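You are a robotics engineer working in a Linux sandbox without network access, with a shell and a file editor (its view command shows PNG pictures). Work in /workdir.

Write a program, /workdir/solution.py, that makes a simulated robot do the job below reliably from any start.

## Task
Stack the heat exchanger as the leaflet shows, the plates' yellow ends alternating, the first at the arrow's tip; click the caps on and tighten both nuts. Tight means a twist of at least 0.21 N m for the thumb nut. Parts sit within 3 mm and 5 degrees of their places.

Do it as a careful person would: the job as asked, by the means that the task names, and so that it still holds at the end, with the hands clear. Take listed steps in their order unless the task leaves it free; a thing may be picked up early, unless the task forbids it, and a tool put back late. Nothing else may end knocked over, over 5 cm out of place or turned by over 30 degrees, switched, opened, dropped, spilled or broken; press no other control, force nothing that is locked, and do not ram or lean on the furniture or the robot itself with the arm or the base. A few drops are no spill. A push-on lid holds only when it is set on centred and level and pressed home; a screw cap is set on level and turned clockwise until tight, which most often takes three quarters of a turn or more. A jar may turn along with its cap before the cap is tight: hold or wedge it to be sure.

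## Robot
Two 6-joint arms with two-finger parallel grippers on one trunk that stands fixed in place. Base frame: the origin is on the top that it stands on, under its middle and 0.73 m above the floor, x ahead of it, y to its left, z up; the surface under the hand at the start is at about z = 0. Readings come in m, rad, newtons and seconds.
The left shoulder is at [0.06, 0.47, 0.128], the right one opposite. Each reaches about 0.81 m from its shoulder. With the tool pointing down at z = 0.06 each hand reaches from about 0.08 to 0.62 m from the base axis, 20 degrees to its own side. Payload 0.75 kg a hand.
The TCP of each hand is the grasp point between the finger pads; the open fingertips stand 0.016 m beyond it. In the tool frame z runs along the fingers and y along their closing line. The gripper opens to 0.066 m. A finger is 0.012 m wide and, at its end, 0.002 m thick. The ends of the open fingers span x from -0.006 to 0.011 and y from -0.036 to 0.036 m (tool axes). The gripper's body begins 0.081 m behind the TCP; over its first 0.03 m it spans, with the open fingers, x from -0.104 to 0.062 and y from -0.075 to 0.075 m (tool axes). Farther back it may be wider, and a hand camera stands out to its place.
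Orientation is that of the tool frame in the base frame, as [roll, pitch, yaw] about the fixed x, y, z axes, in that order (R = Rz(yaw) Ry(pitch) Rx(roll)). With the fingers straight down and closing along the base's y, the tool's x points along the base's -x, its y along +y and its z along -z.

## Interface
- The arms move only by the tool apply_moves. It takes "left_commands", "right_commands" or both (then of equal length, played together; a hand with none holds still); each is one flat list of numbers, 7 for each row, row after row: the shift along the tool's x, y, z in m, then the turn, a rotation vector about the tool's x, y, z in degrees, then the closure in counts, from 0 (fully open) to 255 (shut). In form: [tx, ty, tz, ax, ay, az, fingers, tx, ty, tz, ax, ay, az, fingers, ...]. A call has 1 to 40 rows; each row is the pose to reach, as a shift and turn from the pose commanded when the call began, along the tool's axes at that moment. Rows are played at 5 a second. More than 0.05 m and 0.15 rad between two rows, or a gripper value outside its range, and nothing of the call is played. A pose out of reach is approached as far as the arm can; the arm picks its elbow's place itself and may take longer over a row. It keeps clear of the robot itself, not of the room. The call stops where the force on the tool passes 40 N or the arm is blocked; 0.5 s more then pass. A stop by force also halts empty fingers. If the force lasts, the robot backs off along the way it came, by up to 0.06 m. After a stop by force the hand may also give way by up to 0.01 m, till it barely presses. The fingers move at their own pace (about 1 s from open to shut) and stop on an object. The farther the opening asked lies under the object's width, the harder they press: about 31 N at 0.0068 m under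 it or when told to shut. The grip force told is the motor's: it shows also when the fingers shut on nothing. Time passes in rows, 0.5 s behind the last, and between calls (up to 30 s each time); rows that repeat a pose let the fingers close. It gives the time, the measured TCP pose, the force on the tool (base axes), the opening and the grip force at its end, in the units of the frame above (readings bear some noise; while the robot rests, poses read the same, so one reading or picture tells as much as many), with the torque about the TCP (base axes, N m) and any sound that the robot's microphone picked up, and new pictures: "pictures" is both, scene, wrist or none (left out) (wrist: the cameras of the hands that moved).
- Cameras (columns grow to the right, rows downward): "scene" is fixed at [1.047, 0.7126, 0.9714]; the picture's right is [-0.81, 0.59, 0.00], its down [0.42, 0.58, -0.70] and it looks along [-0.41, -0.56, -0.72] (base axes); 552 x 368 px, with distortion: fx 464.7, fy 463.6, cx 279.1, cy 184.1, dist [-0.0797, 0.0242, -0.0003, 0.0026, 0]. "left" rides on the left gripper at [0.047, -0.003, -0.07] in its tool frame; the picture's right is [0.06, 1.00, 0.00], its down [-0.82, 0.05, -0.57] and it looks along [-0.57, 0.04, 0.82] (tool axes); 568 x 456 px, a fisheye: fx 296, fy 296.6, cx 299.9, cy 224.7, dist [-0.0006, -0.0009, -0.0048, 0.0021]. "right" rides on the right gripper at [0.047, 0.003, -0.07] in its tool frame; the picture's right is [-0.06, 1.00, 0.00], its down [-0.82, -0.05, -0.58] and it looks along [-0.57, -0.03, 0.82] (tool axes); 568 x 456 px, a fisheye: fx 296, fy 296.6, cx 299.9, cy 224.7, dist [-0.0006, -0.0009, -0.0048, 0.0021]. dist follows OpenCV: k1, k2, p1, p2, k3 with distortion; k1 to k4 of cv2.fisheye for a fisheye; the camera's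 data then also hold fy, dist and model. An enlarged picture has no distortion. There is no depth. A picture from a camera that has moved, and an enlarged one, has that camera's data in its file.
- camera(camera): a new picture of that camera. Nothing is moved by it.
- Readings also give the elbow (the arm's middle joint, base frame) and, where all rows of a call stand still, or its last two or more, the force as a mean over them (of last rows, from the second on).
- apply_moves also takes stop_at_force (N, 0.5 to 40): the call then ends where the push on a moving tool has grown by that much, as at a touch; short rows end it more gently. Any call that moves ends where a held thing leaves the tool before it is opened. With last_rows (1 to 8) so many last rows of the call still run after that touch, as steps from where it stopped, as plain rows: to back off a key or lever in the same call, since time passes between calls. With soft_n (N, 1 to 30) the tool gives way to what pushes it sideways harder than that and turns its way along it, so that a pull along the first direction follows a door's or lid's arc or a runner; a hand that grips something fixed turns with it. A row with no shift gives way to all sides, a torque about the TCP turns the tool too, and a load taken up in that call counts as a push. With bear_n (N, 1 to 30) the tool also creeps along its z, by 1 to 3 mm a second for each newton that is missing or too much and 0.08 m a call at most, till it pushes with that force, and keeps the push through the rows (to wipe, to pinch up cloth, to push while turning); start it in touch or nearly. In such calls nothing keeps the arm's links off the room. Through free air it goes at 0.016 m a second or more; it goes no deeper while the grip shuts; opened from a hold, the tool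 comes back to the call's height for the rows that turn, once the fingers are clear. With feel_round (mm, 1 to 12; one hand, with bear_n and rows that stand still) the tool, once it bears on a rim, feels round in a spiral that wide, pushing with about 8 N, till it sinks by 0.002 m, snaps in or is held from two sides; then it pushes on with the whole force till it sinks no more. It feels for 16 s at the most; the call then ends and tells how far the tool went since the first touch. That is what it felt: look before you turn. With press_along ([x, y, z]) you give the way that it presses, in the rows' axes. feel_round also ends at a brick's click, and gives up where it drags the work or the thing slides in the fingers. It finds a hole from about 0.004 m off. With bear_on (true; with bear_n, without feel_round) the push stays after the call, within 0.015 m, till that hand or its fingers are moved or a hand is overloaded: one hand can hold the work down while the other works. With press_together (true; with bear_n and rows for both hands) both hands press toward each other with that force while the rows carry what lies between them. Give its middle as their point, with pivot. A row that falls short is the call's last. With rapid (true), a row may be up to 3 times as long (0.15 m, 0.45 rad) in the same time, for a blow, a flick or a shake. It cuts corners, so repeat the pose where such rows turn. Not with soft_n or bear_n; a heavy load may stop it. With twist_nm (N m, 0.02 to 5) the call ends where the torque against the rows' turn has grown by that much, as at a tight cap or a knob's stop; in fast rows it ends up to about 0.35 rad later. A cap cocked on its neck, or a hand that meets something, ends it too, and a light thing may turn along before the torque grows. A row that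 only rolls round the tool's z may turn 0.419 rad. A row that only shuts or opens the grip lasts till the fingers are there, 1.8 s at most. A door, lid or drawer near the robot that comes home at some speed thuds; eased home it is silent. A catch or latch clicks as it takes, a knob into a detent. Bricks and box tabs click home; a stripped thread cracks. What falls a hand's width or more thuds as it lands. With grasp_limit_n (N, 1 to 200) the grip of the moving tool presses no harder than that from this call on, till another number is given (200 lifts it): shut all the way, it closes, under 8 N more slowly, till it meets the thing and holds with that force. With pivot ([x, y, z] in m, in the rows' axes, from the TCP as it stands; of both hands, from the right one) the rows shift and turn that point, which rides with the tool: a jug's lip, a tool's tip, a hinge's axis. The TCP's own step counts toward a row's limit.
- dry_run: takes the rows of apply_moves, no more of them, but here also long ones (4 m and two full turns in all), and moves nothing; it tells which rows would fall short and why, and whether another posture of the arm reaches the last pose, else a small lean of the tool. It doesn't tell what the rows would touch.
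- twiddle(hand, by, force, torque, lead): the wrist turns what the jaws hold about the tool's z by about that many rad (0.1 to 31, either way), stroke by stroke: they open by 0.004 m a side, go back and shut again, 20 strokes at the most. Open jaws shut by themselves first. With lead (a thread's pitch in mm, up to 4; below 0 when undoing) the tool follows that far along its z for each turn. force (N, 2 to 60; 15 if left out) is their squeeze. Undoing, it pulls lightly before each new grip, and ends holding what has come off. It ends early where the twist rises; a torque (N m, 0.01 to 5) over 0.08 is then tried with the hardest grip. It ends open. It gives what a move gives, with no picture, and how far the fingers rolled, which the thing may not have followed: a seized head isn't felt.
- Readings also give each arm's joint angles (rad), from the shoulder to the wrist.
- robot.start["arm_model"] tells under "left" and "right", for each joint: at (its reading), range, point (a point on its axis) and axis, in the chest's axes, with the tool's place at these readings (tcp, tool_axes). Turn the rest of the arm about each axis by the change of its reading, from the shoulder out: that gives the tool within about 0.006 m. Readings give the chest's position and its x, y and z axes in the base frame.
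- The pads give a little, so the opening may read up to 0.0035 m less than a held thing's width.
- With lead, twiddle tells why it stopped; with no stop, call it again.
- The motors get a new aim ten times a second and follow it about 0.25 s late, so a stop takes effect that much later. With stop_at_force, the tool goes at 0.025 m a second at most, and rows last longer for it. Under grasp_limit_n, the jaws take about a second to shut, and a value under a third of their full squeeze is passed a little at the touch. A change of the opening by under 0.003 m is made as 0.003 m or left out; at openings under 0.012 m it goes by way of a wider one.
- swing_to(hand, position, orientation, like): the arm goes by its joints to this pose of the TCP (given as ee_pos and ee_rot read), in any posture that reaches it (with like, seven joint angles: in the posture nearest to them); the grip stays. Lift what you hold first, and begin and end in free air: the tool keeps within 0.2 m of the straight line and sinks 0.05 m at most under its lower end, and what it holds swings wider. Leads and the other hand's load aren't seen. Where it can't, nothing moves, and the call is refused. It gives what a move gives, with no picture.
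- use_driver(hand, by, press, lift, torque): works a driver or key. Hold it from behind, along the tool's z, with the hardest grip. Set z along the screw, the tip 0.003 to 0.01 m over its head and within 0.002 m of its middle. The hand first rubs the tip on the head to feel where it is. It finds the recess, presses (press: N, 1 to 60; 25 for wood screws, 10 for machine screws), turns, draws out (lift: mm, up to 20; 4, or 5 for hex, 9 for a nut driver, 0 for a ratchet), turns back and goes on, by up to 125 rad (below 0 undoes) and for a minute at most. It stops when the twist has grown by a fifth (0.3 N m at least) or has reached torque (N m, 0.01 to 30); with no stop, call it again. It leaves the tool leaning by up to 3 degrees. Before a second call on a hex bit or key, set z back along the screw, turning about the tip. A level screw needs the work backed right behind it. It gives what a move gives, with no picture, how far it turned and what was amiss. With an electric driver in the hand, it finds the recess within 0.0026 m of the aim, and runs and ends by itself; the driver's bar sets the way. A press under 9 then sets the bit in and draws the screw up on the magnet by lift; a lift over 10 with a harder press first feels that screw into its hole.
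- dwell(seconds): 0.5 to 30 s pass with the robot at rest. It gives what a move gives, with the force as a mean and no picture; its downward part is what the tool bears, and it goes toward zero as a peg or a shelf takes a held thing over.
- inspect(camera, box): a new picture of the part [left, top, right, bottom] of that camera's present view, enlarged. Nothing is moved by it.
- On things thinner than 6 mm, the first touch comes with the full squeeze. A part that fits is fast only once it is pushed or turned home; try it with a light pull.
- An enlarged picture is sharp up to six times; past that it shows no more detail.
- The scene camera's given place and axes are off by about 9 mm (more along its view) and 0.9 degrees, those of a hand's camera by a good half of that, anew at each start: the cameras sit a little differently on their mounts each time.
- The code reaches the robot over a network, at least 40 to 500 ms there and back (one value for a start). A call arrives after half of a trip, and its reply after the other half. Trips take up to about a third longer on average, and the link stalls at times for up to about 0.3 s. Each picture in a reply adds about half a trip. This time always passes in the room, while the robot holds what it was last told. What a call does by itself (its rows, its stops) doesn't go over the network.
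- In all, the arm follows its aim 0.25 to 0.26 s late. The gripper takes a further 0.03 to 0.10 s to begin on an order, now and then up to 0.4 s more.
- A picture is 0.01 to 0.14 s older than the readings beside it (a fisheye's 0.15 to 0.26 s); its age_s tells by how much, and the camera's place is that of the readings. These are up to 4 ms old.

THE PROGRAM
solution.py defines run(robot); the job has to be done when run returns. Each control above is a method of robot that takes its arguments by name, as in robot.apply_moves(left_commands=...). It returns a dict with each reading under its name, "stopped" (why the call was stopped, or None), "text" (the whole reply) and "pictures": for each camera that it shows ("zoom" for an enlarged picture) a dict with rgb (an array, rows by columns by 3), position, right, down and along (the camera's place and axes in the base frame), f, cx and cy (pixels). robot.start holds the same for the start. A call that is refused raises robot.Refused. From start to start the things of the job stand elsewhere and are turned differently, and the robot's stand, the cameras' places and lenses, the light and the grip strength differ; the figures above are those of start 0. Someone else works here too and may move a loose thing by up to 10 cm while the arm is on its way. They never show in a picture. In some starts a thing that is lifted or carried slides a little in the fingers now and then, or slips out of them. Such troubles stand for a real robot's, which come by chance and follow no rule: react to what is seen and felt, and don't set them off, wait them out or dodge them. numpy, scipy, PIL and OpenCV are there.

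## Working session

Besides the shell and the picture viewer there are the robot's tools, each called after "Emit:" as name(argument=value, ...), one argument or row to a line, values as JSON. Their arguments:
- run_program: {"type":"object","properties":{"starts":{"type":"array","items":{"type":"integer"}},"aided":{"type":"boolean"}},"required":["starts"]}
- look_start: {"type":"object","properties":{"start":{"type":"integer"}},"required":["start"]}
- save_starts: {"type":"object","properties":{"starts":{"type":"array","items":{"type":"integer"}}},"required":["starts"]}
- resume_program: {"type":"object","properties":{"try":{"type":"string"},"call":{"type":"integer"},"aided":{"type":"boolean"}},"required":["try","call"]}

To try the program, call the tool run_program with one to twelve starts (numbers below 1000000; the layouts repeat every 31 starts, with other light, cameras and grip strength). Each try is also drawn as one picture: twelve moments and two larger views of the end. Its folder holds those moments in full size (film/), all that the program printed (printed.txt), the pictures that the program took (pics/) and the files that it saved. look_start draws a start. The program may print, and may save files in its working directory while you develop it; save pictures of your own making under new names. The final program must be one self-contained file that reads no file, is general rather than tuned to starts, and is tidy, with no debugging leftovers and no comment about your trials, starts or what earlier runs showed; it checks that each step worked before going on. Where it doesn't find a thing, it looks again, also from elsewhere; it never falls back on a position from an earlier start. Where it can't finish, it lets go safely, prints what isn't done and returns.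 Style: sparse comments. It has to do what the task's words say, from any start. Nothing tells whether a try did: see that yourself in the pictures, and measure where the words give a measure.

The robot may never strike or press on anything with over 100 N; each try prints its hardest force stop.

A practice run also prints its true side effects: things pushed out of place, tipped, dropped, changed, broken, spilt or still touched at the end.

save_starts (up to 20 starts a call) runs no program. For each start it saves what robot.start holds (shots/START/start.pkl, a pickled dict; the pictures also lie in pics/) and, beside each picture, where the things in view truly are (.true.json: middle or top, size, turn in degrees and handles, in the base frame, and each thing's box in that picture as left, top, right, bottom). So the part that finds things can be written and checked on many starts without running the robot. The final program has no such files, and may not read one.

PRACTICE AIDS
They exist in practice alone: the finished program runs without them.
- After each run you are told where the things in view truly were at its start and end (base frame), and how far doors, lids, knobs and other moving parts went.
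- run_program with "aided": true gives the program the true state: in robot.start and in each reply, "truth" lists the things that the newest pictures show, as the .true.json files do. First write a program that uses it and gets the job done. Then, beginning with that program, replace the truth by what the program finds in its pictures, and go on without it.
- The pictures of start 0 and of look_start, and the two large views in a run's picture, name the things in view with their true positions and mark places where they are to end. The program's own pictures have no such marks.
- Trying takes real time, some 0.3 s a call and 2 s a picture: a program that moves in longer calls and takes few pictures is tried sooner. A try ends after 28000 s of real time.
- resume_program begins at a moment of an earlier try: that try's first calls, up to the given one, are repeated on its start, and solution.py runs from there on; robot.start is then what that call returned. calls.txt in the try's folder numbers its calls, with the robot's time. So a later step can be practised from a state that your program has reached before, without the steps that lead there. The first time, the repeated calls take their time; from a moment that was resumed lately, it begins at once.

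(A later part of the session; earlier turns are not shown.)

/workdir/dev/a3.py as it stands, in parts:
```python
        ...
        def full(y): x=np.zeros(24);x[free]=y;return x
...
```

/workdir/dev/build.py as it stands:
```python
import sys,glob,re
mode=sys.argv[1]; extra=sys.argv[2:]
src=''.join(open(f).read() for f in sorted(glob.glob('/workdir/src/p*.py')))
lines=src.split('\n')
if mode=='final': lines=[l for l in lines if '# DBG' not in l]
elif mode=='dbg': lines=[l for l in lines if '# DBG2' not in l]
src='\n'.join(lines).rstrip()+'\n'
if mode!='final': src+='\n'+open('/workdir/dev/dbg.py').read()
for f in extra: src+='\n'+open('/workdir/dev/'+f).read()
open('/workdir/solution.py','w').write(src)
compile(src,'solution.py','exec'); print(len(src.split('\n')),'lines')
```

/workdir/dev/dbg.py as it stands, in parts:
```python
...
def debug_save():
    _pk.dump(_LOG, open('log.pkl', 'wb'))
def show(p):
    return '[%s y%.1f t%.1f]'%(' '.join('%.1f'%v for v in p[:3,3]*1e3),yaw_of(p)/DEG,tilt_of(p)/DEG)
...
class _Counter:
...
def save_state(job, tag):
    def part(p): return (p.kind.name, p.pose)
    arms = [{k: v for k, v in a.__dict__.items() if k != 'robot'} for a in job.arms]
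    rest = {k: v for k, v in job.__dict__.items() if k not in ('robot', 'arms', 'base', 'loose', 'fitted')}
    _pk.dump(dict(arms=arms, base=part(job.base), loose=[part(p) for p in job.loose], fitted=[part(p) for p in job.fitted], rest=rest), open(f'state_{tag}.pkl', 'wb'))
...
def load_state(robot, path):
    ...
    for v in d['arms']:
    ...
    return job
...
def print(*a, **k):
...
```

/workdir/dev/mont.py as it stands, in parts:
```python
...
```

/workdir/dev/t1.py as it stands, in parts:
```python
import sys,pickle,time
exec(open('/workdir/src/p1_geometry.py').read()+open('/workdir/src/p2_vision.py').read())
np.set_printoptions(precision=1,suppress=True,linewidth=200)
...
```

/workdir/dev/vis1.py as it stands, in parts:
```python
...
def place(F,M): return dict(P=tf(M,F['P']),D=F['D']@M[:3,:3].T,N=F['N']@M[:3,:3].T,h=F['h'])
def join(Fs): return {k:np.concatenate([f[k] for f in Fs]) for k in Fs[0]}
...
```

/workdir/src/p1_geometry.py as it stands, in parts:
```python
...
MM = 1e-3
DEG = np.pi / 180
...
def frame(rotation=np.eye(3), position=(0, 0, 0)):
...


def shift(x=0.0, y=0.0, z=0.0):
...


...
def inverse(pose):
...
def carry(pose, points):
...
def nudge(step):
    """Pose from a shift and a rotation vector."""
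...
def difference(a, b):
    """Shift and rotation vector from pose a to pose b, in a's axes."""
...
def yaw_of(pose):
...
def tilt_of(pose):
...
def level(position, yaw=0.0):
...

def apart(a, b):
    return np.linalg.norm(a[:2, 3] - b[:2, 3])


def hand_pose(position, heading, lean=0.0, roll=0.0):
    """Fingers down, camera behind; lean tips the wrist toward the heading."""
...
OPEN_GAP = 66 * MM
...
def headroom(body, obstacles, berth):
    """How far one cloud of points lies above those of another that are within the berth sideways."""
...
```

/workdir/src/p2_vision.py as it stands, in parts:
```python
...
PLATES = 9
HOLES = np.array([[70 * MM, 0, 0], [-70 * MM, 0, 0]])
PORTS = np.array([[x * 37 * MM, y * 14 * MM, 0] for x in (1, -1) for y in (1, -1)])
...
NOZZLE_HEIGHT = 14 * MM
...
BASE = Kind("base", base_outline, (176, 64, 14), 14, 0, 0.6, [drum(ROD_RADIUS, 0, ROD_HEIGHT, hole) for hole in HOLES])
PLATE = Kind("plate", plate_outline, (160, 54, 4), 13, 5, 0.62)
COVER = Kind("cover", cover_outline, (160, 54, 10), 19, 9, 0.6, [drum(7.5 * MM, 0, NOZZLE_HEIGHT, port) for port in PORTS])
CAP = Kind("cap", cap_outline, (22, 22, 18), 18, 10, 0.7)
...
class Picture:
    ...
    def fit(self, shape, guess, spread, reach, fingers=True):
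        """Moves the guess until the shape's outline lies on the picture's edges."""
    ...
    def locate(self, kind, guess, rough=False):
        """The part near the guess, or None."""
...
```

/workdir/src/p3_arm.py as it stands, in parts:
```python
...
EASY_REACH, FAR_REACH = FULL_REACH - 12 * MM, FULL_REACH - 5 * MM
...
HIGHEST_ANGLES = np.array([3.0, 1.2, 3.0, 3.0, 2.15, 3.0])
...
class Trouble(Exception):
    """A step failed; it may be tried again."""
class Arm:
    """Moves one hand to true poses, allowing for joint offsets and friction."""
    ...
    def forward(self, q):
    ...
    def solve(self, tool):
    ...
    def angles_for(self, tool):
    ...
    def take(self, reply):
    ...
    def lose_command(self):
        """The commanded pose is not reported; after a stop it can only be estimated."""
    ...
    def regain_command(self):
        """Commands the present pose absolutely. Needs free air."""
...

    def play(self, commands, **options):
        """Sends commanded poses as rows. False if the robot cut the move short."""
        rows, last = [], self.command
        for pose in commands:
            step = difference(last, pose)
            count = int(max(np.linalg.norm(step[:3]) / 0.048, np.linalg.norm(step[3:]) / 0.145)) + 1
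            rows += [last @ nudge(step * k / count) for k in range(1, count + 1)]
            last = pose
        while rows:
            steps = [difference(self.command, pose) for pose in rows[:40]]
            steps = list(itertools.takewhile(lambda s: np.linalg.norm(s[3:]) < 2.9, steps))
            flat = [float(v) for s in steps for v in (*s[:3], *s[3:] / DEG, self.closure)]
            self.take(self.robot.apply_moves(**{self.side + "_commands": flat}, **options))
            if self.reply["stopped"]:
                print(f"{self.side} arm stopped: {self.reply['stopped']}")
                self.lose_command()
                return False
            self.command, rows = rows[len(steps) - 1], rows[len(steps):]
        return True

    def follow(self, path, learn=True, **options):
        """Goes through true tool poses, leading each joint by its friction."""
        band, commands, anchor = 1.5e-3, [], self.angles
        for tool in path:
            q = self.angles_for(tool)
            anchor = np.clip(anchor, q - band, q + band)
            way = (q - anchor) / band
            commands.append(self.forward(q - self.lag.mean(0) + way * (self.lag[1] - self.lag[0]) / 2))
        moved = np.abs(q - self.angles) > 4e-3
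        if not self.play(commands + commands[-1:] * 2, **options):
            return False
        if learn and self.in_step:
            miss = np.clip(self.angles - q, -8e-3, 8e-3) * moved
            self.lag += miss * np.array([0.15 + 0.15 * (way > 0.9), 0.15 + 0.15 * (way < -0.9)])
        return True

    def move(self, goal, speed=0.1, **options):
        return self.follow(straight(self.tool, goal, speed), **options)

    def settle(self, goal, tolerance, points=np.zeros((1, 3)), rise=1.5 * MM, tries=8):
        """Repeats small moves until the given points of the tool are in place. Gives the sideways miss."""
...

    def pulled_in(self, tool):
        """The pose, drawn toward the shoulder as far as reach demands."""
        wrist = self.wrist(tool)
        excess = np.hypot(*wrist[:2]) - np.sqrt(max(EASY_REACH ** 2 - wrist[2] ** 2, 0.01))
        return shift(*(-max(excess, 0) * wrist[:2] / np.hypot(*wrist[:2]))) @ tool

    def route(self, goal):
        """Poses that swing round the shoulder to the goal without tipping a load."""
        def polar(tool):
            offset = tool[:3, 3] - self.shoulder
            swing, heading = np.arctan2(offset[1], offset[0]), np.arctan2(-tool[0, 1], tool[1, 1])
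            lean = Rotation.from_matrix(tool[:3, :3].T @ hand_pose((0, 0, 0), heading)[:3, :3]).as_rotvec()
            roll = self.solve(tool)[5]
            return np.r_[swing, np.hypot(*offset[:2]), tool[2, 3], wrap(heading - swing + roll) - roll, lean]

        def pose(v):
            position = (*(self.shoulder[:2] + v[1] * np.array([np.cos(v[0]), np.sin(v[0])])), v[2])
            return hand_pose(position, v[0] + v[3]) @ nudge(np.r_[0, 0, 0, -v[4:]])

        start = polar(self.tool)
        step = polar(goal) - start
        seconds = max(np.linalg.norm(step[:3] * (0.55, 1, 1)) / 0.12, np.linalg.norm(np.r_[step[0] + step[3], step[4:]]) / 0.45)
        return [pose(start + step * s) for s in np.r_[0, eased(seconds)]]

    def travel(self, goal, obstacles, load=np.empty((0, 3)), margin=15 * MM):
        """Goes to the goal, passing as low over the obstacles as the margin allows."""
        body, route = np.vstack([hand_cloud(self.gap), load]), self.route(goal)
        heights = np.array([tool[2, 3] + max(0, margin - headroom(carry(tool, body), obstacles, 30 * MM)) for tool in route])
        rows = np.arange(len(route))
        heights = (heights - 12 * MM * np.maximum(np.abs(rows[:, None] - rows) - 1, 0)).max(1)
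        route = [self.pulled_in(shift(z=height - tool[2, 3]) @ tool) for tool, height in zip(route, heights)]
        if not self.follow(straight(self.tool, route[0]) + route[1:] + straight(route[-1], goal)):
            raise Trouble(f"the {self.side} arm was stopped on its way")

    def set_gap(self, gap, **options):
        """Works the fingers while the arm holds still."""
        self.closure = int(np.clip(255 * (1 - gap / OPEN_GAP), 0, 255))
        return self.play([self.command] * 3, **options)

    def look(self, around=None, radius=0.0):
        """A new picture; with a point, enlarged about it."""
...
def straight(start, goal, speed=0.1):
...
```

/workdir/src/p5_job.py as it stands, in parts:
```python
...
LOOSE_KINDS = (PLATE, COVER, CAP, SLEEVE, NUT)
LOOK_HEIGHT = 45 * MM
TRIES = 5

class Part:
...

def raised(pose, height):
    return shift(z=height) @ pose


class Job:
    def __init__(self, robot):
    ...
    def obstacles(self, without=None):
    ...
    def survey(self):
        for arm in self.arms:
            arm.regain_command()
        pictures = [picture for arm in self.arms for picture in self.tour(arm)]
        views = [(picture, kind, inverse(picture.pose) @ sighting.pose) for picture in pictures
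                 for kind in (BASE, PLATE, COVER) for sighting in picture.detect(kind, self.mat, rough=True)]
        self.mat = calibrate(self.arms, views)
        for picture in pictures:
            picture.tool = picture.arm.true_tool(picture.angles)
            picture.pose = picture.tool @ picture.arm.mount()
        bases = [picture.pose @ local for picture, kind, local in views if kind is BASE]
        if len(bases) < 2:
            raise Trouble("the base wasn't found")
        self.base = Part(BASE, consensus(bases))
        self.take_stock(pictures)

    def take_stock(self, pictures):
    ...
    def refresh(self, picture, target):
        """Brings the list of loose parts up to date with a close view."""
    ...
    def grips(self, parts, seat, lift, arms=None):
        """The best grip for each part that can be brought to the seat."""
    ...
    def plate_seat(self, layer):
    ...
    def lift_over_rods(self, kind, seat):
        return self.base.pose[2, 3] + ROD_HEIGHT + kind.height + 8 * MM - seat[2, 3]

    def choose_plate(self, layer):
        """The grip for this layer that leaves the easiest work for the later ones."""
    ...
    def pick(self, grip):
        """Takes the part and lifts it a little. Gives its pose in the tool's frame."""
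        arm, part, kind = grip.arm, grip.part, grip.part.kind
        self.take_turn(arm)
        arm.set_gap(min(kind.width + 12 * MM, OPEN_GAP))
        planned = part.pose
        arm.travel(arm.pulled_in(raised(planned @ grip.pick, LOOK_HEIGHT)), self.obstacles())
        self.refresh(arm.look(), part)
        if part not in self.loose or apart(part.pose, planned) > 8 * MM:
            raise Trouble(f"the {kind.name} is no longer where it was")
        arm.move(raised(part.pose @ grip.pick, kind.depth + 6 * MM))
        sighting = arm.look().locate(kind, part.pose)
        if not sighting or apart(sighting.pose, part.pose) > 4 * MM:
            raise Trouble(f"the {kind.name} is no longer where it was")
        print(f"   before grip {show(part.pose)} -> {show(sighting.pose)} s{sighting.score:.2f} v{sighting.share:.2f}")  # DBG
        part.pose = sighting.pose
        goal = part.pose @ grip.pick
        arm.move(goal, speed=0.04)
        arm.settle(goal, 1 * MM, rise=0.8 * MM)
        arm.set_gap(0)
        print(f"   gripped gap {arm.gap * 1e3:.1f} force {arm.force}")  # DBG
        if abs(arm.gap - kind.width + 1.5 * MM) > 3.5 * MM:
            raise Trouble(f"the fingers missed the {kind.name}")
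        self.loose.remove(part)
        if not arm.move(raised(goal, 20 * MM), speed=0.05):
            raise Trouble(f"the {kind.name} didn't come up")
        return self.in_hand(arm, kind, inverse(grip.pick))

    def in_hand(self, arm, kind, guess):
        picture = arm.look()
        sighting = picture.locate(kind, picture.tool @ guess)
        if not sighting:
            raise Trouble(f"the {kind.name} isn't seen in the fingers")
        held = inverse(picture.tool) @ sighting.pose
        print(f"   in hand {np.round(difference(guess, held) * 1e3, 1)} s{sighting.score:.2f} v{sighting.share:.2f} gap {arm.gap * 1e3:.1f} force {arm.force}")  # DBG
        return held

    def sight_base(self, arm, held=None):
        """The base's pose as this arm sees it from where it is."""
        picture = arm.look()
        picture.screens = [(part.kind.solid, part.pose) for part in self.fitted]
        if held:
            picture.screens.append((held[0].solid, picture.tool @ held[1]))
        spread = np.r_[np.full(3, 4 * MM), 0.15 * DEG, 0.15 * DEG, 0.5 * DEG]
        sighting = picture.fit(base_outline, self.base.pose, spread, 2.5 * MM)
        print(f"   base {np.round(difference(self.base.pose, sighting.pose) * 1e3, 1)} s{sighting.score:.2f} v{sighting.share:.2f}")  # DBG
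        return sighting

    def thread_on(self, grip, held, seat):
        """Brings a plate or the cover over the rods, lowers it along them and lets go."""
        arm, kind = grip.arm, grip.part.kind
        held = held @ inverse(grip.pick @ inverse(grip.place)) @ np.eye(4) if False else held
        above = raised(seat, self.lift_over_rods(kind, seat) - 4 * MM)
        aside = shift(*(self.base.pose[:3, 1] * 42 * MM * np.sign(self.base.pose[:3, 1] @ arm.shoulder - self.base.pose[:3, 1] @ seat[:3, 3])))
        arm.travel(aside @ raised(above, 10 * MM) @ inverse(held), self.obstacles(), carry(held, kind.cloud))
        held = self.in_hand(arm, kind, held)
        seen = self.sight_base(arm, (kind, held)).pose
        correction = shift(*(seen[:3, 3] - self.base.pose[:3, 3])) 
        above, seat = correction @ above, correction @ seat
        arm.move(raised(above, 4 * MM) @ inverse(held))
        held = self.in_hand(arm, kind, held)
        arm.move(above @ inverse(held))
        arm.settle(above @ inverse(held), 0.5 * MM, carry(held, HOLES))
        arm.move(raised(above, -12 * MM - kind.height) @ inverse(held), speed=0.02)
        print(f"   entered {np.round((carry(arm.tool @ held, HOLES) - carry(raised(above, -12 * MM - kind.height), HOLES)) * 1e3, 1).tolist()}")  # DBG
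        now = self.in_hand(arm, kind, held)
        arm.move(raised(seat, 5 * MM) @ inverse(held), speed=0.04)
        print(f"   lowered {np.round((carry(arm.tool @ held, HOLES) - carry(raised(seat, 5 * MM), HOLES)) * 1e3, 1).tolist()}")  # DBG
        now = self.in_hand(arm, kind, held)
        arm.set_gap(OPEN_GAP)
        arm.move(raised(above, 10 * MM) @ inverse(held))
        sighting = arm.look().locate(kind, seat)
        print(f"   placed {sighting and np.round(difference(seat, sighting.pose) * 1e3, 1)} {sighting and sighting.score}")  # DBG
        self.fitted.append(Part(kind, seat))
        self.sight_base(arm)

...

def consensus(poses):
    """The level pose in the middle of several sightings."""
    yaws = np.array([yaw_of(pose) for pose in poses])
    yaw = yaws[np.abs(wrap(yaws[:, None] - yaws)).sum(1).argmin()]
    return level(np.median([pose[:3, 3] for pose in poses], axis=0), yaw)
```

View /tmp/m.png

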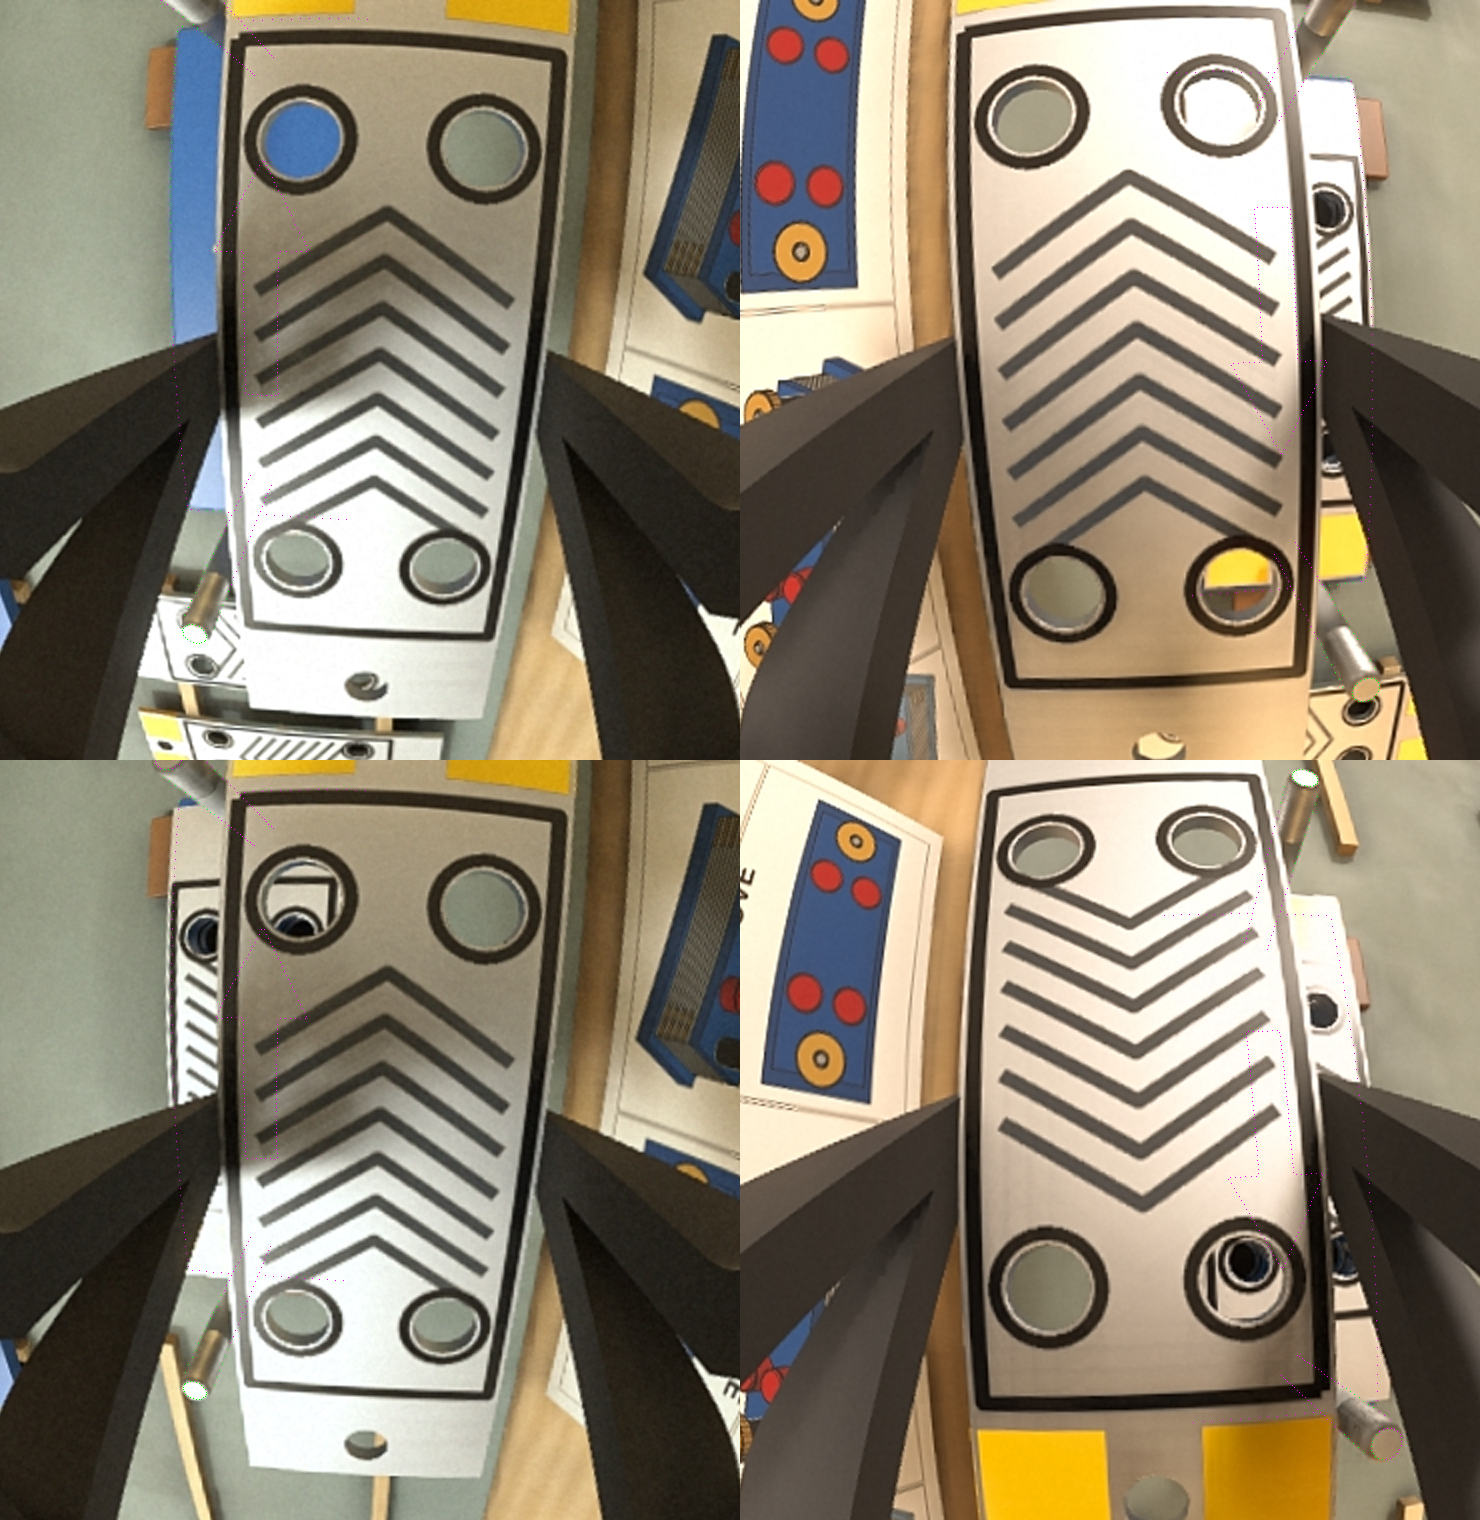

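```bash
cd /workdir; python3 - <<'E'
s=open('src/p3_arm.py').read()
old=s[s.index("    def pulled_in(self, tool):"):s.index("    def route(")]
new='''    def within_reach(self, tool):
        """The pose, set more upright and drawn toward the shoulder as far as the joints demand."""
        for _ in range(3):
            q = self.solve(tool)
            q[4] = min(q[4], HIGHEST_ANGLES[4] - 0.05)
            tool = frame(self.forward(q)[:3, :3], tool[:3, 3])
        wrist = self.wrist(tool)
        excess = np.hypot(*wrist[:2]) - np.sqrt(max(EASY_REACH ** 2 - wrist[2] ** 2, 0.01))
        return shift(*(-max(excess, 0) * wrist[:2] / np.hypot(*wrist[:2]))) @ tool

'''
s=s.replace(old,new)
old=s[s.index("        heights = np.array([tool[2, 3]"):s.index("    def set_gap(")]
new='''        rows = np.arange(len(route))
        for _ in range(2):
            heights = np.array([tool[2, 3] + max(0, margin - headroom(carry(tool, body), obstacles, 30 * MM)) for tool in route])
            heights = (heights - 12 * MM * np.maximum(np.abs(rows[:, None] - rows) - 1, 0)).max(1)
            route = [self.within_reach(raised(tool, height - tool[2, 3])) for tool, height in zip(route, heights)]
        self.follow(straight(self.tool, route[0]) + route[1:] + straight(route[-1], goal))
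        if np.linalg.norm(self.tool[:3, 3] - goal[:3, 3]) > 20 * MM:
            self.lose_command()
            raise Trouble(f"the {self.side} hand didn't get to where it was sent")

'''
s=s.replace(old,new)
old=s[s.index("    def play(self, commands"):s.index("    def within_reach(")]
new='''    def play(self, commands, **options):
        """Sends commanded poses as rows."""
        rows, last = [], self.command
        for pose in commands:
            step = difference(last, pose)
            count = int(max(np.linalg.norm(step[:3]) / 0.048, np.linalg.norm(step[3:]) / 0.145)) + 1
            rows += [last @ nudge(step * k / count) for k in range(1, count + 1)]
            last = pose
        while rows:
            steps = [difference(self.command, pose) for pose in rows[:40]]
            steps = list(itertools.takewhile(lambda s: np.linalg.norm(s[3:]) < 2.9, steps))
            flat = [float(v) for s in steps for v in (*s[:3], *s[3:] / DEG, self.closure)]
            self.take(self.robot.apply_moves(**{self.side + "_commands": flat}, **options))
            debug_reply(self)  # DBG
            if self.reply["stopped"]:
                self.lose_command()
                raise Trouble(f"the {self.side} arm was stopped: {self.reply['stopped']}")
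            self.command, rows = rows[len(steps) - 1], rows[len(steps):]

    def follow(self, path, learn=True):
        """Goes through true tool poses, leading each joint by its friction."""
        band, commands, anchor = 1.5e-3, [], self.angles
        for tool in path:
            q = self.angles_for(tool)
            anchor = np.clip(anchor, q - band, q + band)
            way = (q - anchor) / band
            commands.append(self.forward(q - self.lag.mean(0) + way * (self.lag[1] - self.lag[0]) / 2))
        moved = np.abs(q - self.angles) > 4e-3
        self.play(commands + commands[-1:] * 2)
        if learn and self.in_step:
            miss = np.clip(self.angles - q, -8e-3, 8e-3) * moved
            self.lag += miss * np.array([0.15 + 0.15 * (way > 0.9), 0.15 + 0.15 * (way < -0.9)])

    def move(self, goal, speed=0.1, learn=True):
        self.follow(straight(self.tool, goal, speed), learn)

    def settle(self, goal, tolerance, points=np.zeros((1, 3)), rise=3 * MM, tries=8):
        """Repeats small moves until the given points of the tool are in place."""
        for attempt in range(tries):
            miss = carry(self.tool, points) - carry(goal, points)
            print(f"   settle {attempt} {np.round(miss * 1e3, 1).tolist()}")  # DBG2
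            slack = 1 + 0.1 * attempt
            if np.linalg.norm(miss[:, :2], axis=1).max() < tolerance * slack and np.abs(miss[:, 2]).max() < rise * slack:
                return
            self.move(goal)

'''
s=s.replace(old,new)
s=s.replace("        return self.play([self.command] * 3, **options)","        self.play([self.command] * 3, **options)")
open('src/p3_arm.py','w').write(s)
s=open('src/p1_geometry.py').read()
s=s.replace('''def apart(a, b):''','''def raised(pose, height):
    return shift(z=height) @ pose


def apart(a, b):''')
open('src/p1_geometry.py','w').write(s)
s=open('src/p5_job.py').read()
s=s.replace('''def raised(pose, height):
    return shift(z=height) @ pose


''','').replace('pulled_in','within_reach')
s=s.replace('''        self.base = Part(BASE, consensus(bases))
''','''        self.base = Part(BASE, consensus(bases))
        self.base.pose[2, 3] = self.mat + BASE.rest
''')
s=s.replace('''        if not arm.move(raised(goal, 20 * MM), speed=0.05):
            raise Trouble(f"the {kind.name} didn't come up")
        return self.in_hand(arm, kind, inverse(grip.pick))
''','''        arm.move(raised(goal, 20 * MM), speed=0.05)
        return self.in_hand(arm, kind, inverse(grip.place))
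''')
s=s.replace('''        picture = arm.look()
        sighting = picture.locate(kind, picture.tool @ guess)
''','''        picture = arm.look((arm.tool @ guess)[:3, 3], 26 * MM) if kind.round else arm.look()
        sighting = picture.locate(kind, picture.tool @ guess)
''')
old=s[s.index("    def thread_on("):s.index("def consensus(")]
new='''    def correct_by_base(self, arm, kind, held, above):
        """Holds the part beside the rods and gives the shift from the surveyed base to the one seen."""
        across = self.base.pose[:3, 1]
        aside = shift(*(across * 42 * MM * np.sign(across @ (arm.shoulder - above[:3, 3]))))
        arm.travel(aside @ raised(above, 6 * MM) @ inverse(held), self.obstacles(), carry(held, kind.cloud))
        sighting = self.sight_base(arm, (kind, held))
        return sighting.pose @ inverse(self.base.pose) if sighting.score > 0.6 else np.eye(4)

    def thread_on(self, grip, held, seat):
        """Brings a plate or the cover over the rods, lowers it along them and lets go."""
        arm, kind = grip.arm, grip.part.kind
        above = raised(seat, self.lift_over_rods(kind, seat))
        correction = self.correct_by_base(arm, kind, held, above)
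        above, seat = correction @ above, correction @ seat
        for attempt in range(3):
            arm.move(above @ inverse(held))
            held = self.in_hand(arm, kind, held)
            arm.settle(above @ inverse(held), 0.65 * MM, carry(held, HOLES))
            arm.move(raised(above, -ROD_GAP - 9 * MM) @ inverse(held), speed=0.02, learn=False)
            held = self.in_hand(arm, kind, held)
            miss = carry(arm.tool @ held, HOLES) - carry(above, HOLES)
            print(f"   entered {np.round(miss * 1e3, 1).tolist()}")  # DBG
            if miss[:, 2].max() < -ROD_GAP - 2.5 * MM:
                break
            arm.move(raised(arm.tool, ROD_GAP + 12 * MM))
        else:
            raise Trouble(f"the {kind.name} doesn't go onto the rods")
        arm.move(raised(seat, 5 * MM) @ inverse(held), speed=0.04, learn=False)
        arm.set_gap(OPEN_GAP)
        arm.move(raised(above, 10 * MM) @ inverse(held))
        sighting = arm.look().locate(kind, seat)
        print(f"   placed {sighting and np.round(difference(seat, sighting.pose) * 1e3, 1)} {sighting and sighting.score}")  # DBG
        self.fitted.append(Part(kind, seat))

    def stack_plate(self, layer):
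        grip = self.choose_plate(layer)
        print(f"layer {layer}: {grip.arm.side} cost {grip.cost:.0f} {show(grip.part.pose)} lean {180 - tilt_of(grip.pick) / DEG:.0f}")  # DBG
        self.thread_on(grip, self.pick(grip), self.plate_seat(layer))

    def best_grip(self, kind, seat, lift):
        parts = [part for part in self.loose if part.kind is kind]
        grip = min(self.grips(parts, seat, lift).values(), key=lambda grip: grip.cost)
        print(f"{kind.name}: {grip.arm.side} cost {grip.cost:.0f} {show(grip.part.pose)} lean {180 - tilt_of(grip.pick) / DEG:.0f} headings {yaw_of(grip.part.pose @ grip.pick) / DEG:.0f} {yaw_of(seat @ grip.place) / DEG:.0f}")  # DBG
        return grip

    def stack_cover(self):
        seat = raised(self.base.pose, PLATES * PLATE.height + COVER.height)
        grip = self.best_grip(COVER, seat, self.lift_over_rods(COVER, seat))
        self.thread_on(grip, self.pick(grip), seat)


'''
s=s.replace(old,new)
s=s.replace("kind.height + 8 * MM - seat[2, 3]","kind.height + ROD_GAP - seat[2, 3]").replace("TRIES = 5","ROD_GAP = 7 * MM\nTRIES = 5")
s=s.replace("spread = np.r_[np.full(3, 4 * MM), 0.15 * DEG, 0.15 * DEG, 0.5 * DEG]","spread = np.r_[3 * MM, 3 * MM, 0.7 * MM, 0.15 * DEG, 0.15 * DEG, 0.3 * DEG]")
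open('src/p5_job.py','w').write(s)
E
cat >> dev/dbg.py <<'E'
def debug_reply(arm):
    extra = [l for l in arm.reply['text'].split('\n') if l and not l.startswith(('left_', 'right_', 'time_s', 'chest'))]
    if extra: print('   reply:', ' / '.join(extra)[:600])
E
cat > dev/e7.py <<'E'
def run(robot):
    import traceback
    job=load_state(_Counter(robot),'/workdir/runs/012_start0/state_p6.pkl');job.robot.n=253
    job.base.pose[2,3]=job.mat+BASE.rest
    try:
        for k in range(7,9):
            t=_time.time();job.stack_plate(k);print('took',_time.time()-t);save_state(job,f'p{k}')
        job.stack_cover();save_state(job,'cover')
        cover=job.fitted[-1]
        arm=job.arms[0]
        cover.pose=arm.look().locate(COVER,cover.pose).pose;print('cover',show(cover.pose))
        seats=[level(carry(cover.pose,p+CAP.height*Z)) for p in PORTS]
        for s in seats: print(show(s));job.best_grip(CAP,s,25*MM)
        seat=seats[0];grip=job.best_grip(CAP,seat,25*MM);arm=grip.arm
        held=job.pick(grip);save_state(job,'cap_held')
        above=raised(seat,NOZZLE_HEIGHT+6*MM)
        arm.travel(raised(above,15*MM)@inverse(held),job.obstacles(),carry(held,CAP.cloud))
        held=job.in_hand(arm,CAP,held)
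        p=arm.look();p.screens=[(CAP.solid,p.tool@held)];s=p.fit(cover_outline,cover.pose,np.r_[3 * MM, 3 * MM, 0.7 * MM, 0.15 * DEG, 0.15 * DEG, 0.3 * DEG],2.5*MM)
        print('cover now',difference(cover.pose,s.pose)*1e3,s.score,s.share)
        c=s.pose@inverse(cover.pose);seat=c@seat;above=c@above
        arm.move(above@inverse(held));arm.settle(above@inverse(held),.5*MM,held[None,:3,3])
        arm.look(seat[:3,3],.04)
        arm.move(raised(seat,14*MM)@inverse(held),speed=.02,learn=False)
        z0=(arm.tool@held)[2,3]
        for k in range(25):
            arm.play([raised(arm.command,-1.5*MM)]*2)
            print(k,'cap',((arm.tool@held)[:3,3]-seat[:3,3])*1e3,'cmd-z',(arm.command[2,3]-arm.forward(arm.angles)[2,3])*1e3,'F',arm.force,'gap',arm.gap)
            if k%4==3: job.in_hand(arm,CAP,held)
            if arm.force[2]>28: break
    except Exception: print(traceback.format_exc()); _b.print(traceback.format_exc()[-300:])
    debug_save()
E
python3 dev/build.py dbg e7.py
```

```text
1152 lines
```

Emit:
resume_program(
  try="012_start0",
  call=253,
)

```text
start 0: the program ran to its end; ended at 516 s after 14 calls; force stops 0; side effects: none; picture: runs/013_start0/film.png
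truly, at the start (base frame, m): chevron plate middle [0.415, -0.13, 0.023], turned 180.0 degrees; chevron plate middle [0.415, -0.213, 0.023], turned 180.0 degrees; chevron plate middle [0.415, -0.296, 0.023], turned 0.0 degrees; chevron plate middle [0.415, -0.379, 0.023], turned 180.0 degrees; chevron plate middle [0.415, 0.19, 0.023], turned 0.0 degrees; chevron plate middle [0.415, 0.273, 0.023], turned 180.0 degrees; chevron plate middle [0.415, 0.356, 0.023], turned 0.0 degrees; chevron plate middle [0.415, 0.439, 0.023], turned 0.0 degrees; chevron plate middle [0.58, -0.07, 0.023], turned 90.0 degrees; cover plate middle [0.58, 0.13, 0.033], turned 90.0 degrees; spacer sleeve middle [0.555, -0.21, 0.025], turned 90.0 degrees; spacer sleeve middle [0.555, -0.265, 0.025], turned 90.0 degrees; thumb nut middle [0.555, -0.325, 0.019], turned 90.0 degrees; thumb nut middle [0.617, -0.325, 0.019], turned 90.0 degrees; port cap middle [0.55, 0.27, 0.021], turned 90.0 degrees; port cap middle [0.55, 0.325, 0.021], turned 90.0 degrees
truly, at the end (base frame, m): chevron plate middle [0.414, 0.03, 0.048], turned -90.0 degrees; chevron plate middle [0.418, -0.085, 0.026], turned -5.0 degrees; chevron plate middle [0.415, 0.03, 0.04], turned -90.0 degrees; chevron plate middle [0.415, -0.379, 0.023], turned 180.0 degrees; chevron plate middle [0.415, 0.031, 0.044], turned 90.0 degrees; chevron plate middle [0.416, 0.03, 0.032], turned -90.0 degrees; chevron plate middle [0.415, 0.03, 0.036], turned 90.0 degrees; chevron plate middle [0.414, 0.031, 0.028], turned 90.0 degrees; chevron plate middle [0.415, 0.03, 0.052], turned 90.0 degrees; cover plate middle [0.58, 0.13, 0.033], turned 90.0 degrees; spacer sleeve middle [0.555, -0.21, 0.025], turned 90.0 degrees;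 spacer sleeve middle [0.555, -0.265, 0.025], turned 90.0 degrees; thumb nut middle [0.555, -0.325, 0.019], turned 90.0 degrees; thumb nut middle [0.617, -0.325, 0.019], turned 90.0 degrees; port cap middle [0.55, 0.27, 0.021], turned 90.0 degrees; port cap middle [0.55, 0.325, 0.021], turned 90.0 degrees
^^^^^^^^^^^^^^^^^^^^^^^^^^^^^
  File "solution.py", line 621, in play
    raise Trouble(f"the {self.side} arm was stopped: {self.reply['stopped']}")
<run_path>.Trouble: the right arm was stopped: stopped in row 1 (right hand): the held thing left the tool; the commanded pose is now the measured one
```

```bash
cd /workdir; cut -c1-400 runs/013_start0/out.txt | head -30; tail -8 runs/013_start0/calls.txt; python3 dev/mont.py 2 0.8 $(ls runs/013_start0/pics/*.png | tail -2) $(ls runs/013_start0/film/*.png | tail -2); ls runs/013_start0/film
```

```text
layer 7: right cost 49 [422.2 -217.0 24.9 y-0.5 t0.0] lean 24
   reply: right joints allow a turn about the tool's z of: [0.873, -5.061]
   reply: right joints allow a turn about the tool's z of: [3.491, -2.443]
   reply: right joints allow a turn about the tool's z of: [5.061, -0.873]
   reply: right joints allow a turn about the tool's z of: [5.061, -0.873]
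   before grip [422.9 -217.4 24.7 y-0.5 t0.4] -> [422.4 -217.4 24.7 y-0.5 t0.4] s1.00 v1.00
   reply: right joints allow a turn about the tool's z of: [5.061, -1.047]
   reply: right joints allow a turn about the tool's z of: [5.061, -1.047]
   reply: right joints allow a turn about the tool's z of: [5.061, -0.873]
   reply: right joints allow a turn about the tool's z of: [5.061, -0.873]
   gripped gap 53.1 force [1.36 1.42 1.69]
   reply: right joints allow a turn about the tool's z of: [5.061, -0.873]
   in hand [ 0.1  0.1 -0.5 -1.8 -2.2  3.5] s1.00 v1.00 gap 53.1 force [ 0.24 -0.08 -2.99]
   reply: right joints allow a turn about the tool's z of: [2.443, -3.491]
   reply: right joints allow a turn about the tool's z of: [2.443, -3.491] / stopped in row 1 (right hand): the held thing left the tool; the commanded pose is now the measured one
Traceback (most recent call last):
  File "solution.py", line 1126, in run
    t=_time.time();job.stack_plate(k);print('took',_time.time()-t);save_state(job,f'p{k}')
                   ~~~~~~~~~~~~~~~^^^
  File "solution.py", line 1060, in stack_plate
    self.thread_on(grip, self.pick(grip), self.plate_seat(layer))
    ~~~~~~~~~~~~~~^^^^^^^^^^^^^^^^^^^^^^^^^^^^^^^^^^^^^^^^^^^^^^^
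  File "solution.py", line 1035, in thread_on
    correction = self.correct_by_base(arm, kind, held, above)
  File "solution.py", line 1027, in correct_by_base
    arm.travel(aside @ raised(above, 6 * MM) @ inverse(held), self.obstacles(), carry(held, kind.cloud))
    ~~~~~~~~~~^^^^^^^^^^^^^^^^^^^^^^^^^^^^^^^^^^^^^^^^^^^^^^^^^^^^^^^^^^^^^^^^^^^^^^^^^^^^^^^^^^^^^^^^^^
  File "solution.py", line 686, in travel
    self.follow(straight(self.tool, route[0]) + route[1:] + straight(route[-1], goal))
    ~~~~~~~~~~~^^^^^^^^^^^^^^^^^^^^^^^^^^^^^^^^^^^^^^^^^^^^^^^^^^^^^^^^^^^^^^^^^^^^^^^
260 501.6 s apply_moves
261 502.9 s apply_moves
262 504.1 s apply_moves
263 505.7 s apply_moves
264 507.2 s apply_moves
265 507.3 s camera
266 515.4 s apply_moves
267 516.3 s apply_moves
00_0s.png
01_19s.png
02_53s.png
03_79s.png
04_106s.png
05_166s.png
06_210s.png
07_251s.png
08_302s.png
09_358s.png
10_442s.png
11_516s.png
```

View /tmp/m.png

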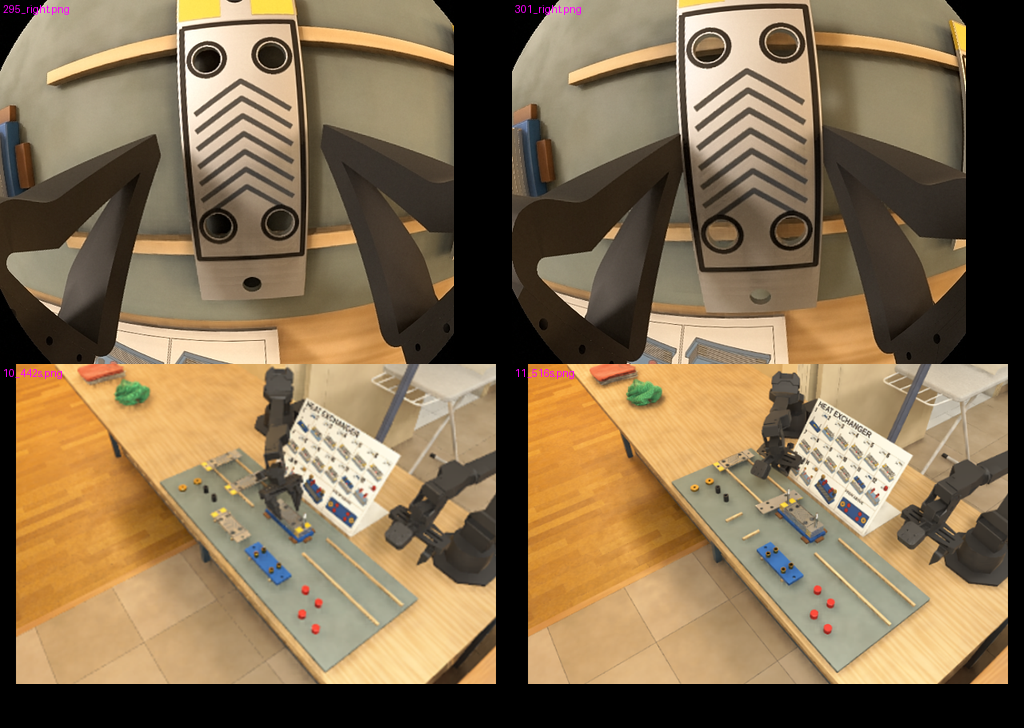

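```bash
cd /workdir; cat >> dev/load.py <<'E'
def debug_reply(a): pass
def debug_picture(p): pass
def offline_job(path):
    d=pickle.load(open(path,'rb'));job=Job.__new__(Job);job.robot=None;job.arms=[];K={k.name:k for k in (BASE,)+LOOSE_KINDS}
    for v in d['arms']:
        a=Arm.__new__(Arm);a.__dict__.update(v);job.arms.append(a)
    job.__dict__.update(d['rest']);mk=lambda t:Part(K[t[0]],t[1])
    job.base=mk(d['base']);job.loose=[mk(t) for t in d['loose']];job.fitted=[mk(t) for t in d['fitted']]
    return job
E
cat > dev/t6.py <<'E'
exec(open('/workdir/dev/load.py').read())
job=offline_job('/workdir/runs/012_start0/state_p6.pkl');a=job.arms[1]
L=pickle.load(open('/workdir/runs/013_start0/log.pkl','rb'))
g=job.choose_plate(7);job.loose.remove(g.part)
a.angles=L[-1]['read'];a.gap=.053;a.lose_command();held=inverse(g.pick)
class R:
    def apply_moves(s,right_commands):
        r=np.reshape(right_commands,(-1,7));print('call',len(r))
        for v in r:
            T=a.command@nudge(np.r_[v[:3],v[3:6]*DEG]);print(T[:3,3]*1e3,a.solve(T),'rv',np.linalg.norm(v[3:6]).round(1),show(T@held))
        return {'stopped':None,'right_ee_pos':T[:3,3],'right_ee_rot':Rotation.from_matrix(T[:3,:3]).as_euler('xyz'),'right_finger_gap':.053,'right_contact_force':[0,0,0]}
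a.robot=R()
seat=job.plate_seat(7);above=raised(seat,job.lift_over_rods(PLATE,seat)+.006)
a.travel(shift(-.042)@above@inverse(held),job.obstacles(),carry(held,PLATE.cloud))
E
python3 dev/t6.py | awk 'NR%3==1 || /call/' | cut -c1-150
```

```text
call 34
[ 409.26 -210.24   74.4 ] [ 0.78  0.21  1.89 -0.44  0.82 -1.98] rv 5.2 [419.3 -211.3 66.4 y-6.2 t0.5]
[ 410.12 -197.96   74.53] [ 0.83  0.29  1.77 -0.47  0.97 -1.69] rv 20.4 [419.5 -201.6 66.5 y-21.5 t0.5]
[ 409.65 -184.97   76.79] [ 0.86  0.37  1.63 -0.45  1.15 -1.45] rv 35.7 [417.7 -191.0 68.7 y-36.9 t0.8]
[ 409.55 -172.24   86.8 ] [ 0.87  0.46  1.45 -0.41  1.34 -1.24] rv 50.9 [415.7 -180.2 78.7 y-52.0 t0.8]
[ 409.09 -159.8   123.01] [ 0.88  0.53  1.21 -0.35  1.6  -1.07] rv 66.0 [412.9 -169.1 114.9 y-67.1 t0.9]
[ 409.66 -148.3   147.4 ] [ 0.86  0.63  0.95 -0.3   1.83 -0.88] rv 81.2 [410.9 -158.3 139.3 y-82.4 t1.0]
[ 409.15 -135.32  147.92] [ 0.85  0.76  0.72 -0.23  2.01 -0.65] rv 96.3 [407.7 -145.3 139.8 y-97.5 t1.0]
[ 406.95 -123.85  166.24] [ 0.84  0.74  0.67 -0.14  2.   -0.39] rv 110.6 [403.8 -132.4 157.1 y-111.6 t7.0]
[ 407.11 -108.96  148.48] [ 0.82  0.73  0.74 -0.03  1.88 -0.11] rv 126.2 [402.1 -115.6 138.6 y-127.2 t11.8]
[405.52 -95.83 148.94] [0.79 0.79 0.63 0.09 1.94 0.17] rv 142.7 [398.4 -100.5 139.2 y-144.1 t11.4]
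[399.79 -86.21 160.19] [0.77 0.79 0.59 0.21 1.96 0.46] rv 158.8 [391.2 -88.4 150.7 y-160.4 t10.6]
call 25
[395.23 -80.14 152.31] [0.76 0.82 0.59 0.27 1.95 0.65] rv 5.2 [385.9 -81.0 143.4 y-170.3 t7.5]
[389.37 -69.69 152.54] [0.76 0.82 0.59 0.35 1.94 0.92] rv 20.1 [379.5 -68.4 144.3 y175.4 t3.9]
[383.32 -56.01 152.65] [0.77 0.83 0.59 0.41 1.91 1.18] rv 34.2 [373.6 -52.7 144.8 y161.8 t0.8]
[389.25 -33.05 152.79] [0.77 0.83 0.59 0.44 1.8  1.44] rv 49.1 [380.7 -27.4 144.9 y146.6 t0.8]
[385.83 -19.95 169.38] [0.79 0.7  0.77 0.43 1.6  1.67] rv 64.0 [379.3 -12.1 161.5 y131.2 t2.0]
[381.35  -6.23 169.46] [0.83 0.62 0.91 0.4  1.43 1.92] rv 79.3 [377.0 3.2 161.7 y115.9 t2.0]
[376.57   7.37 169.49] [0.87 0.57 1.   0.35 1.28 2.2 ] rv 94.6 [374.8 17.6 161.8 y100.6 t2.0]
[373.22  16.36 169.49] [0.91 0.54 1.04 0.29 1.2  2.41] rv 104.8 [373.3 26.8 161.8 y90.3 t2.0]
[373.29  16.84 162.61] [0.91 0.55 1.05 0.29 1.19 2.41] rv 104.7 [373.3 27.2 154.9 y90.5 t1.6]Traceback (most recent call last):
  File "/workdir/dev/t6.py", line 14, in <module>
    a.travel(shift(-.042)@above@inverse(held),job.obstacles(),carry(held,PLATE.cloud))
    ~~~~~~~~^^^^^^^^^^^^^^^^^^^^^^^^^^^^^^^^^^^^^^^^^^^^^^^^^^^^^^^^^^^^^^^^^^^^^^^^^^
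  File "<string>", line 689, in travel
Trouble: the right hand didn't get to where it was sent
```

```bash
cd /workdir; cat > solution.py <<'E'
def run(robot):
    print(robot.start['text'])
    robot.camera(camera='right'); robot.camera(camera='scene')
    r=robot.dwell(seconds=2); print(r['right_finger_gap'])
    r=robot.apply_moves(right_commands=[0,0,-0.005,0,0,0,255]); print(r['stopped'],r['right_finger_gap'])
E
```

```text
(no output)
```

Emit:
resume_program(
  try="013_start0",
  call=266,
)

```text
start 0: the program ran to its end; ended at 520 s after 4 calls; force stops 0; side effects: hx plate2 is still touched; picture: runs/014_start0/film.png
truly, at the start (base frame, m): chevron plate middle [0.415, -0.13, 0.023], turned 180.0 degrees; chevron plate middle [0.415, -0.213, 0.023], turned 180.0 degrees; chevron plate middle [0.415, -0.296, 0.023], turned 0.0 degrees; chevron plate middle [0.415, -0.379, 0.023], turned 180.0 degrees; chevron plate middle [0.415, 0.19, 0.023], turned 0.0 degrees; chevron plate middle [0.415, 0.273, 0.023], turned 180.0 degrees; chevron plate middle [0.415, 0.356, 0.023], turned 0.0 degrees; chevron plate middle [0.415, 0.439, 0.023], turned 0.0 degrees; chevron plate middle [0.58, -0.07, 0.023], turned 90.0 degrees; cover plate middle [0.58, 0.13, 0.033], turned 90.0 degrees; spacer sleeve middle [0.555, -0.21, 0.025], turned 90.0 degrees; spacer sleeve middle [0.555, -0.265, 0.025], turned 90.0 degrees; thumb nut middle [0.555, -0.325, 0.019], turned 90.0 degrees; thumb nut middle [0.617, -0.325, 0.019], turned 90.0 degrees; port cap middle [0.55, 0.27, 0.021], turned 90.0 degrees; port cap middle [0.55, 0.325, 0.021], turned 90.0 degrees
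truly, at the end (base frame, m): chevron plate middle [0.414, 0.03, 0.048], turned -90.0 degrees; chevron plate middle [0.389, -0.082, 0.135], turned 15.0 degrees; chevron plate middle [0.415, 0.03, 0.04], turned -90.0 degrees; chevron plate middle [0.415, -0.379, 0.023], turned 180.0 degrees; chevron plate middle [0.415, 0.031, 0.044], turned 90.0 degrees; chevron plate middle [0.416, 0.03, 0.032], turned -90.0 degrees; chevron plate middle [0.415, 0.03, 0.036], turned 90.0 degrees; chevron plate middle [0.414, 0.031, 0.028], turned 90.0 degrees; chevron plate middle [0.415, 0.03, 0.052], turned 90.0 degrees; cover plate middle [0.58, 0.13, 0.033], turned 90.0 degrees; spacer sleeve middle [0.555, -0.21, 0.025], turned 90.0 degrees; spacer sleeve middle [0.555, -0.265, 0.025], turned 90.0 degrees; thumb nut middle [0.555, -0.325, 0.019], turned 90.0 degrees; thumb nut middle [0.617, -0.325, 0.019], turned 90.0 degrees; port cap middle [0.55, 0.27, 0.021], turned 90.0 degrees; port cap middle [0.55, 0.325, 0.021], turned 90.0 degrees
time_s: 515.5
left_ee_pos: [0.3671, 0.4288, 0.2075]
left_ee_rot: [3.098, -0.003, -3.115]
left_contact_force: [0.7, -0.7, -1.2]
left_torque: [-0.02, -0.02, -0.02]
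left_finger_gap: 0.0661
left_grasp_force: 0.1
left_joint angles: [0.161, -0.152, 0.0, 1.812, -0.042, 1.494, 0.188]
left_elbow: [0.073, 0.4681, 0.4341]
right_ee_pos: [0.3972, -0.0835, 0.1433]
right_ee_rot: [3.06, -0.314, -2.842]
right_contact_force: [0.9, 0.5, 0.5]
right_torque: [-0.07, 0.03, 0.04]
right_finger_gap: 0.0531
right_grasp_force: 30.8
right_joint angles: [0.77, 0.834, 0.0, 0.578, 0.234, 1.963, 0.546]
right_elbow: [0.2479, -0.287, 0.2851]
right joints allow a turn about the tool's z of: [2.443, -3.491]
chest position: [0.0001, -0.0, 0.1282]
chest axes: [[1.0, 0.0, 0.0], [0.0, 1.0, 0.0], [0.0, 0.0, 1.0]]
0.0531
None 0.0531
```

```bash
cd /workdir; cat > dev/e8.py <<'E'
def run(robot):
    import traceback
    job=load_state(_Counter(robot),'/workdir/runs/012_start0/state_p6.pkl');job.robot.n=267
    job.base.pose[2,3]=job.mat+BASE.rest
    job.loose=[p for p in job.loose if abs(p.pose[1,3]+.217)>.01 or p.kind is not PLATE]
    arm=job.arms[1];arm.take(robot.start);arm.lose_command();arm.regain_command()
    try:
        arm.set_gap(OPEN_GAP)
        arm.travel(hand_pose((.42,-.13,.15),-90*DEG,10*DEG),job.obstacles())
        job.refresh(arm.look(),None)
        for k in range(7,9):
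            t=_time.time();job.stack_plate(k);print('took',_time.time()-t);save_state(job,f'p{k}')
        job.stack_cover();save_state(job,'cover')
E
sed -n '/cover=job.fitted/,$p' dev/e7.py >> dev/e8.py
sed -i "s/not l.startswith(('left_', 'right_', 'time_s', 'chest'))/not l.startswith(('left_', 'right_', 'time_s', 'chest', 'left joints', 'right joints'))/" dev/dbg.py
python3 dev/build.py dbg e8.py
```

```text
1157 lines
```

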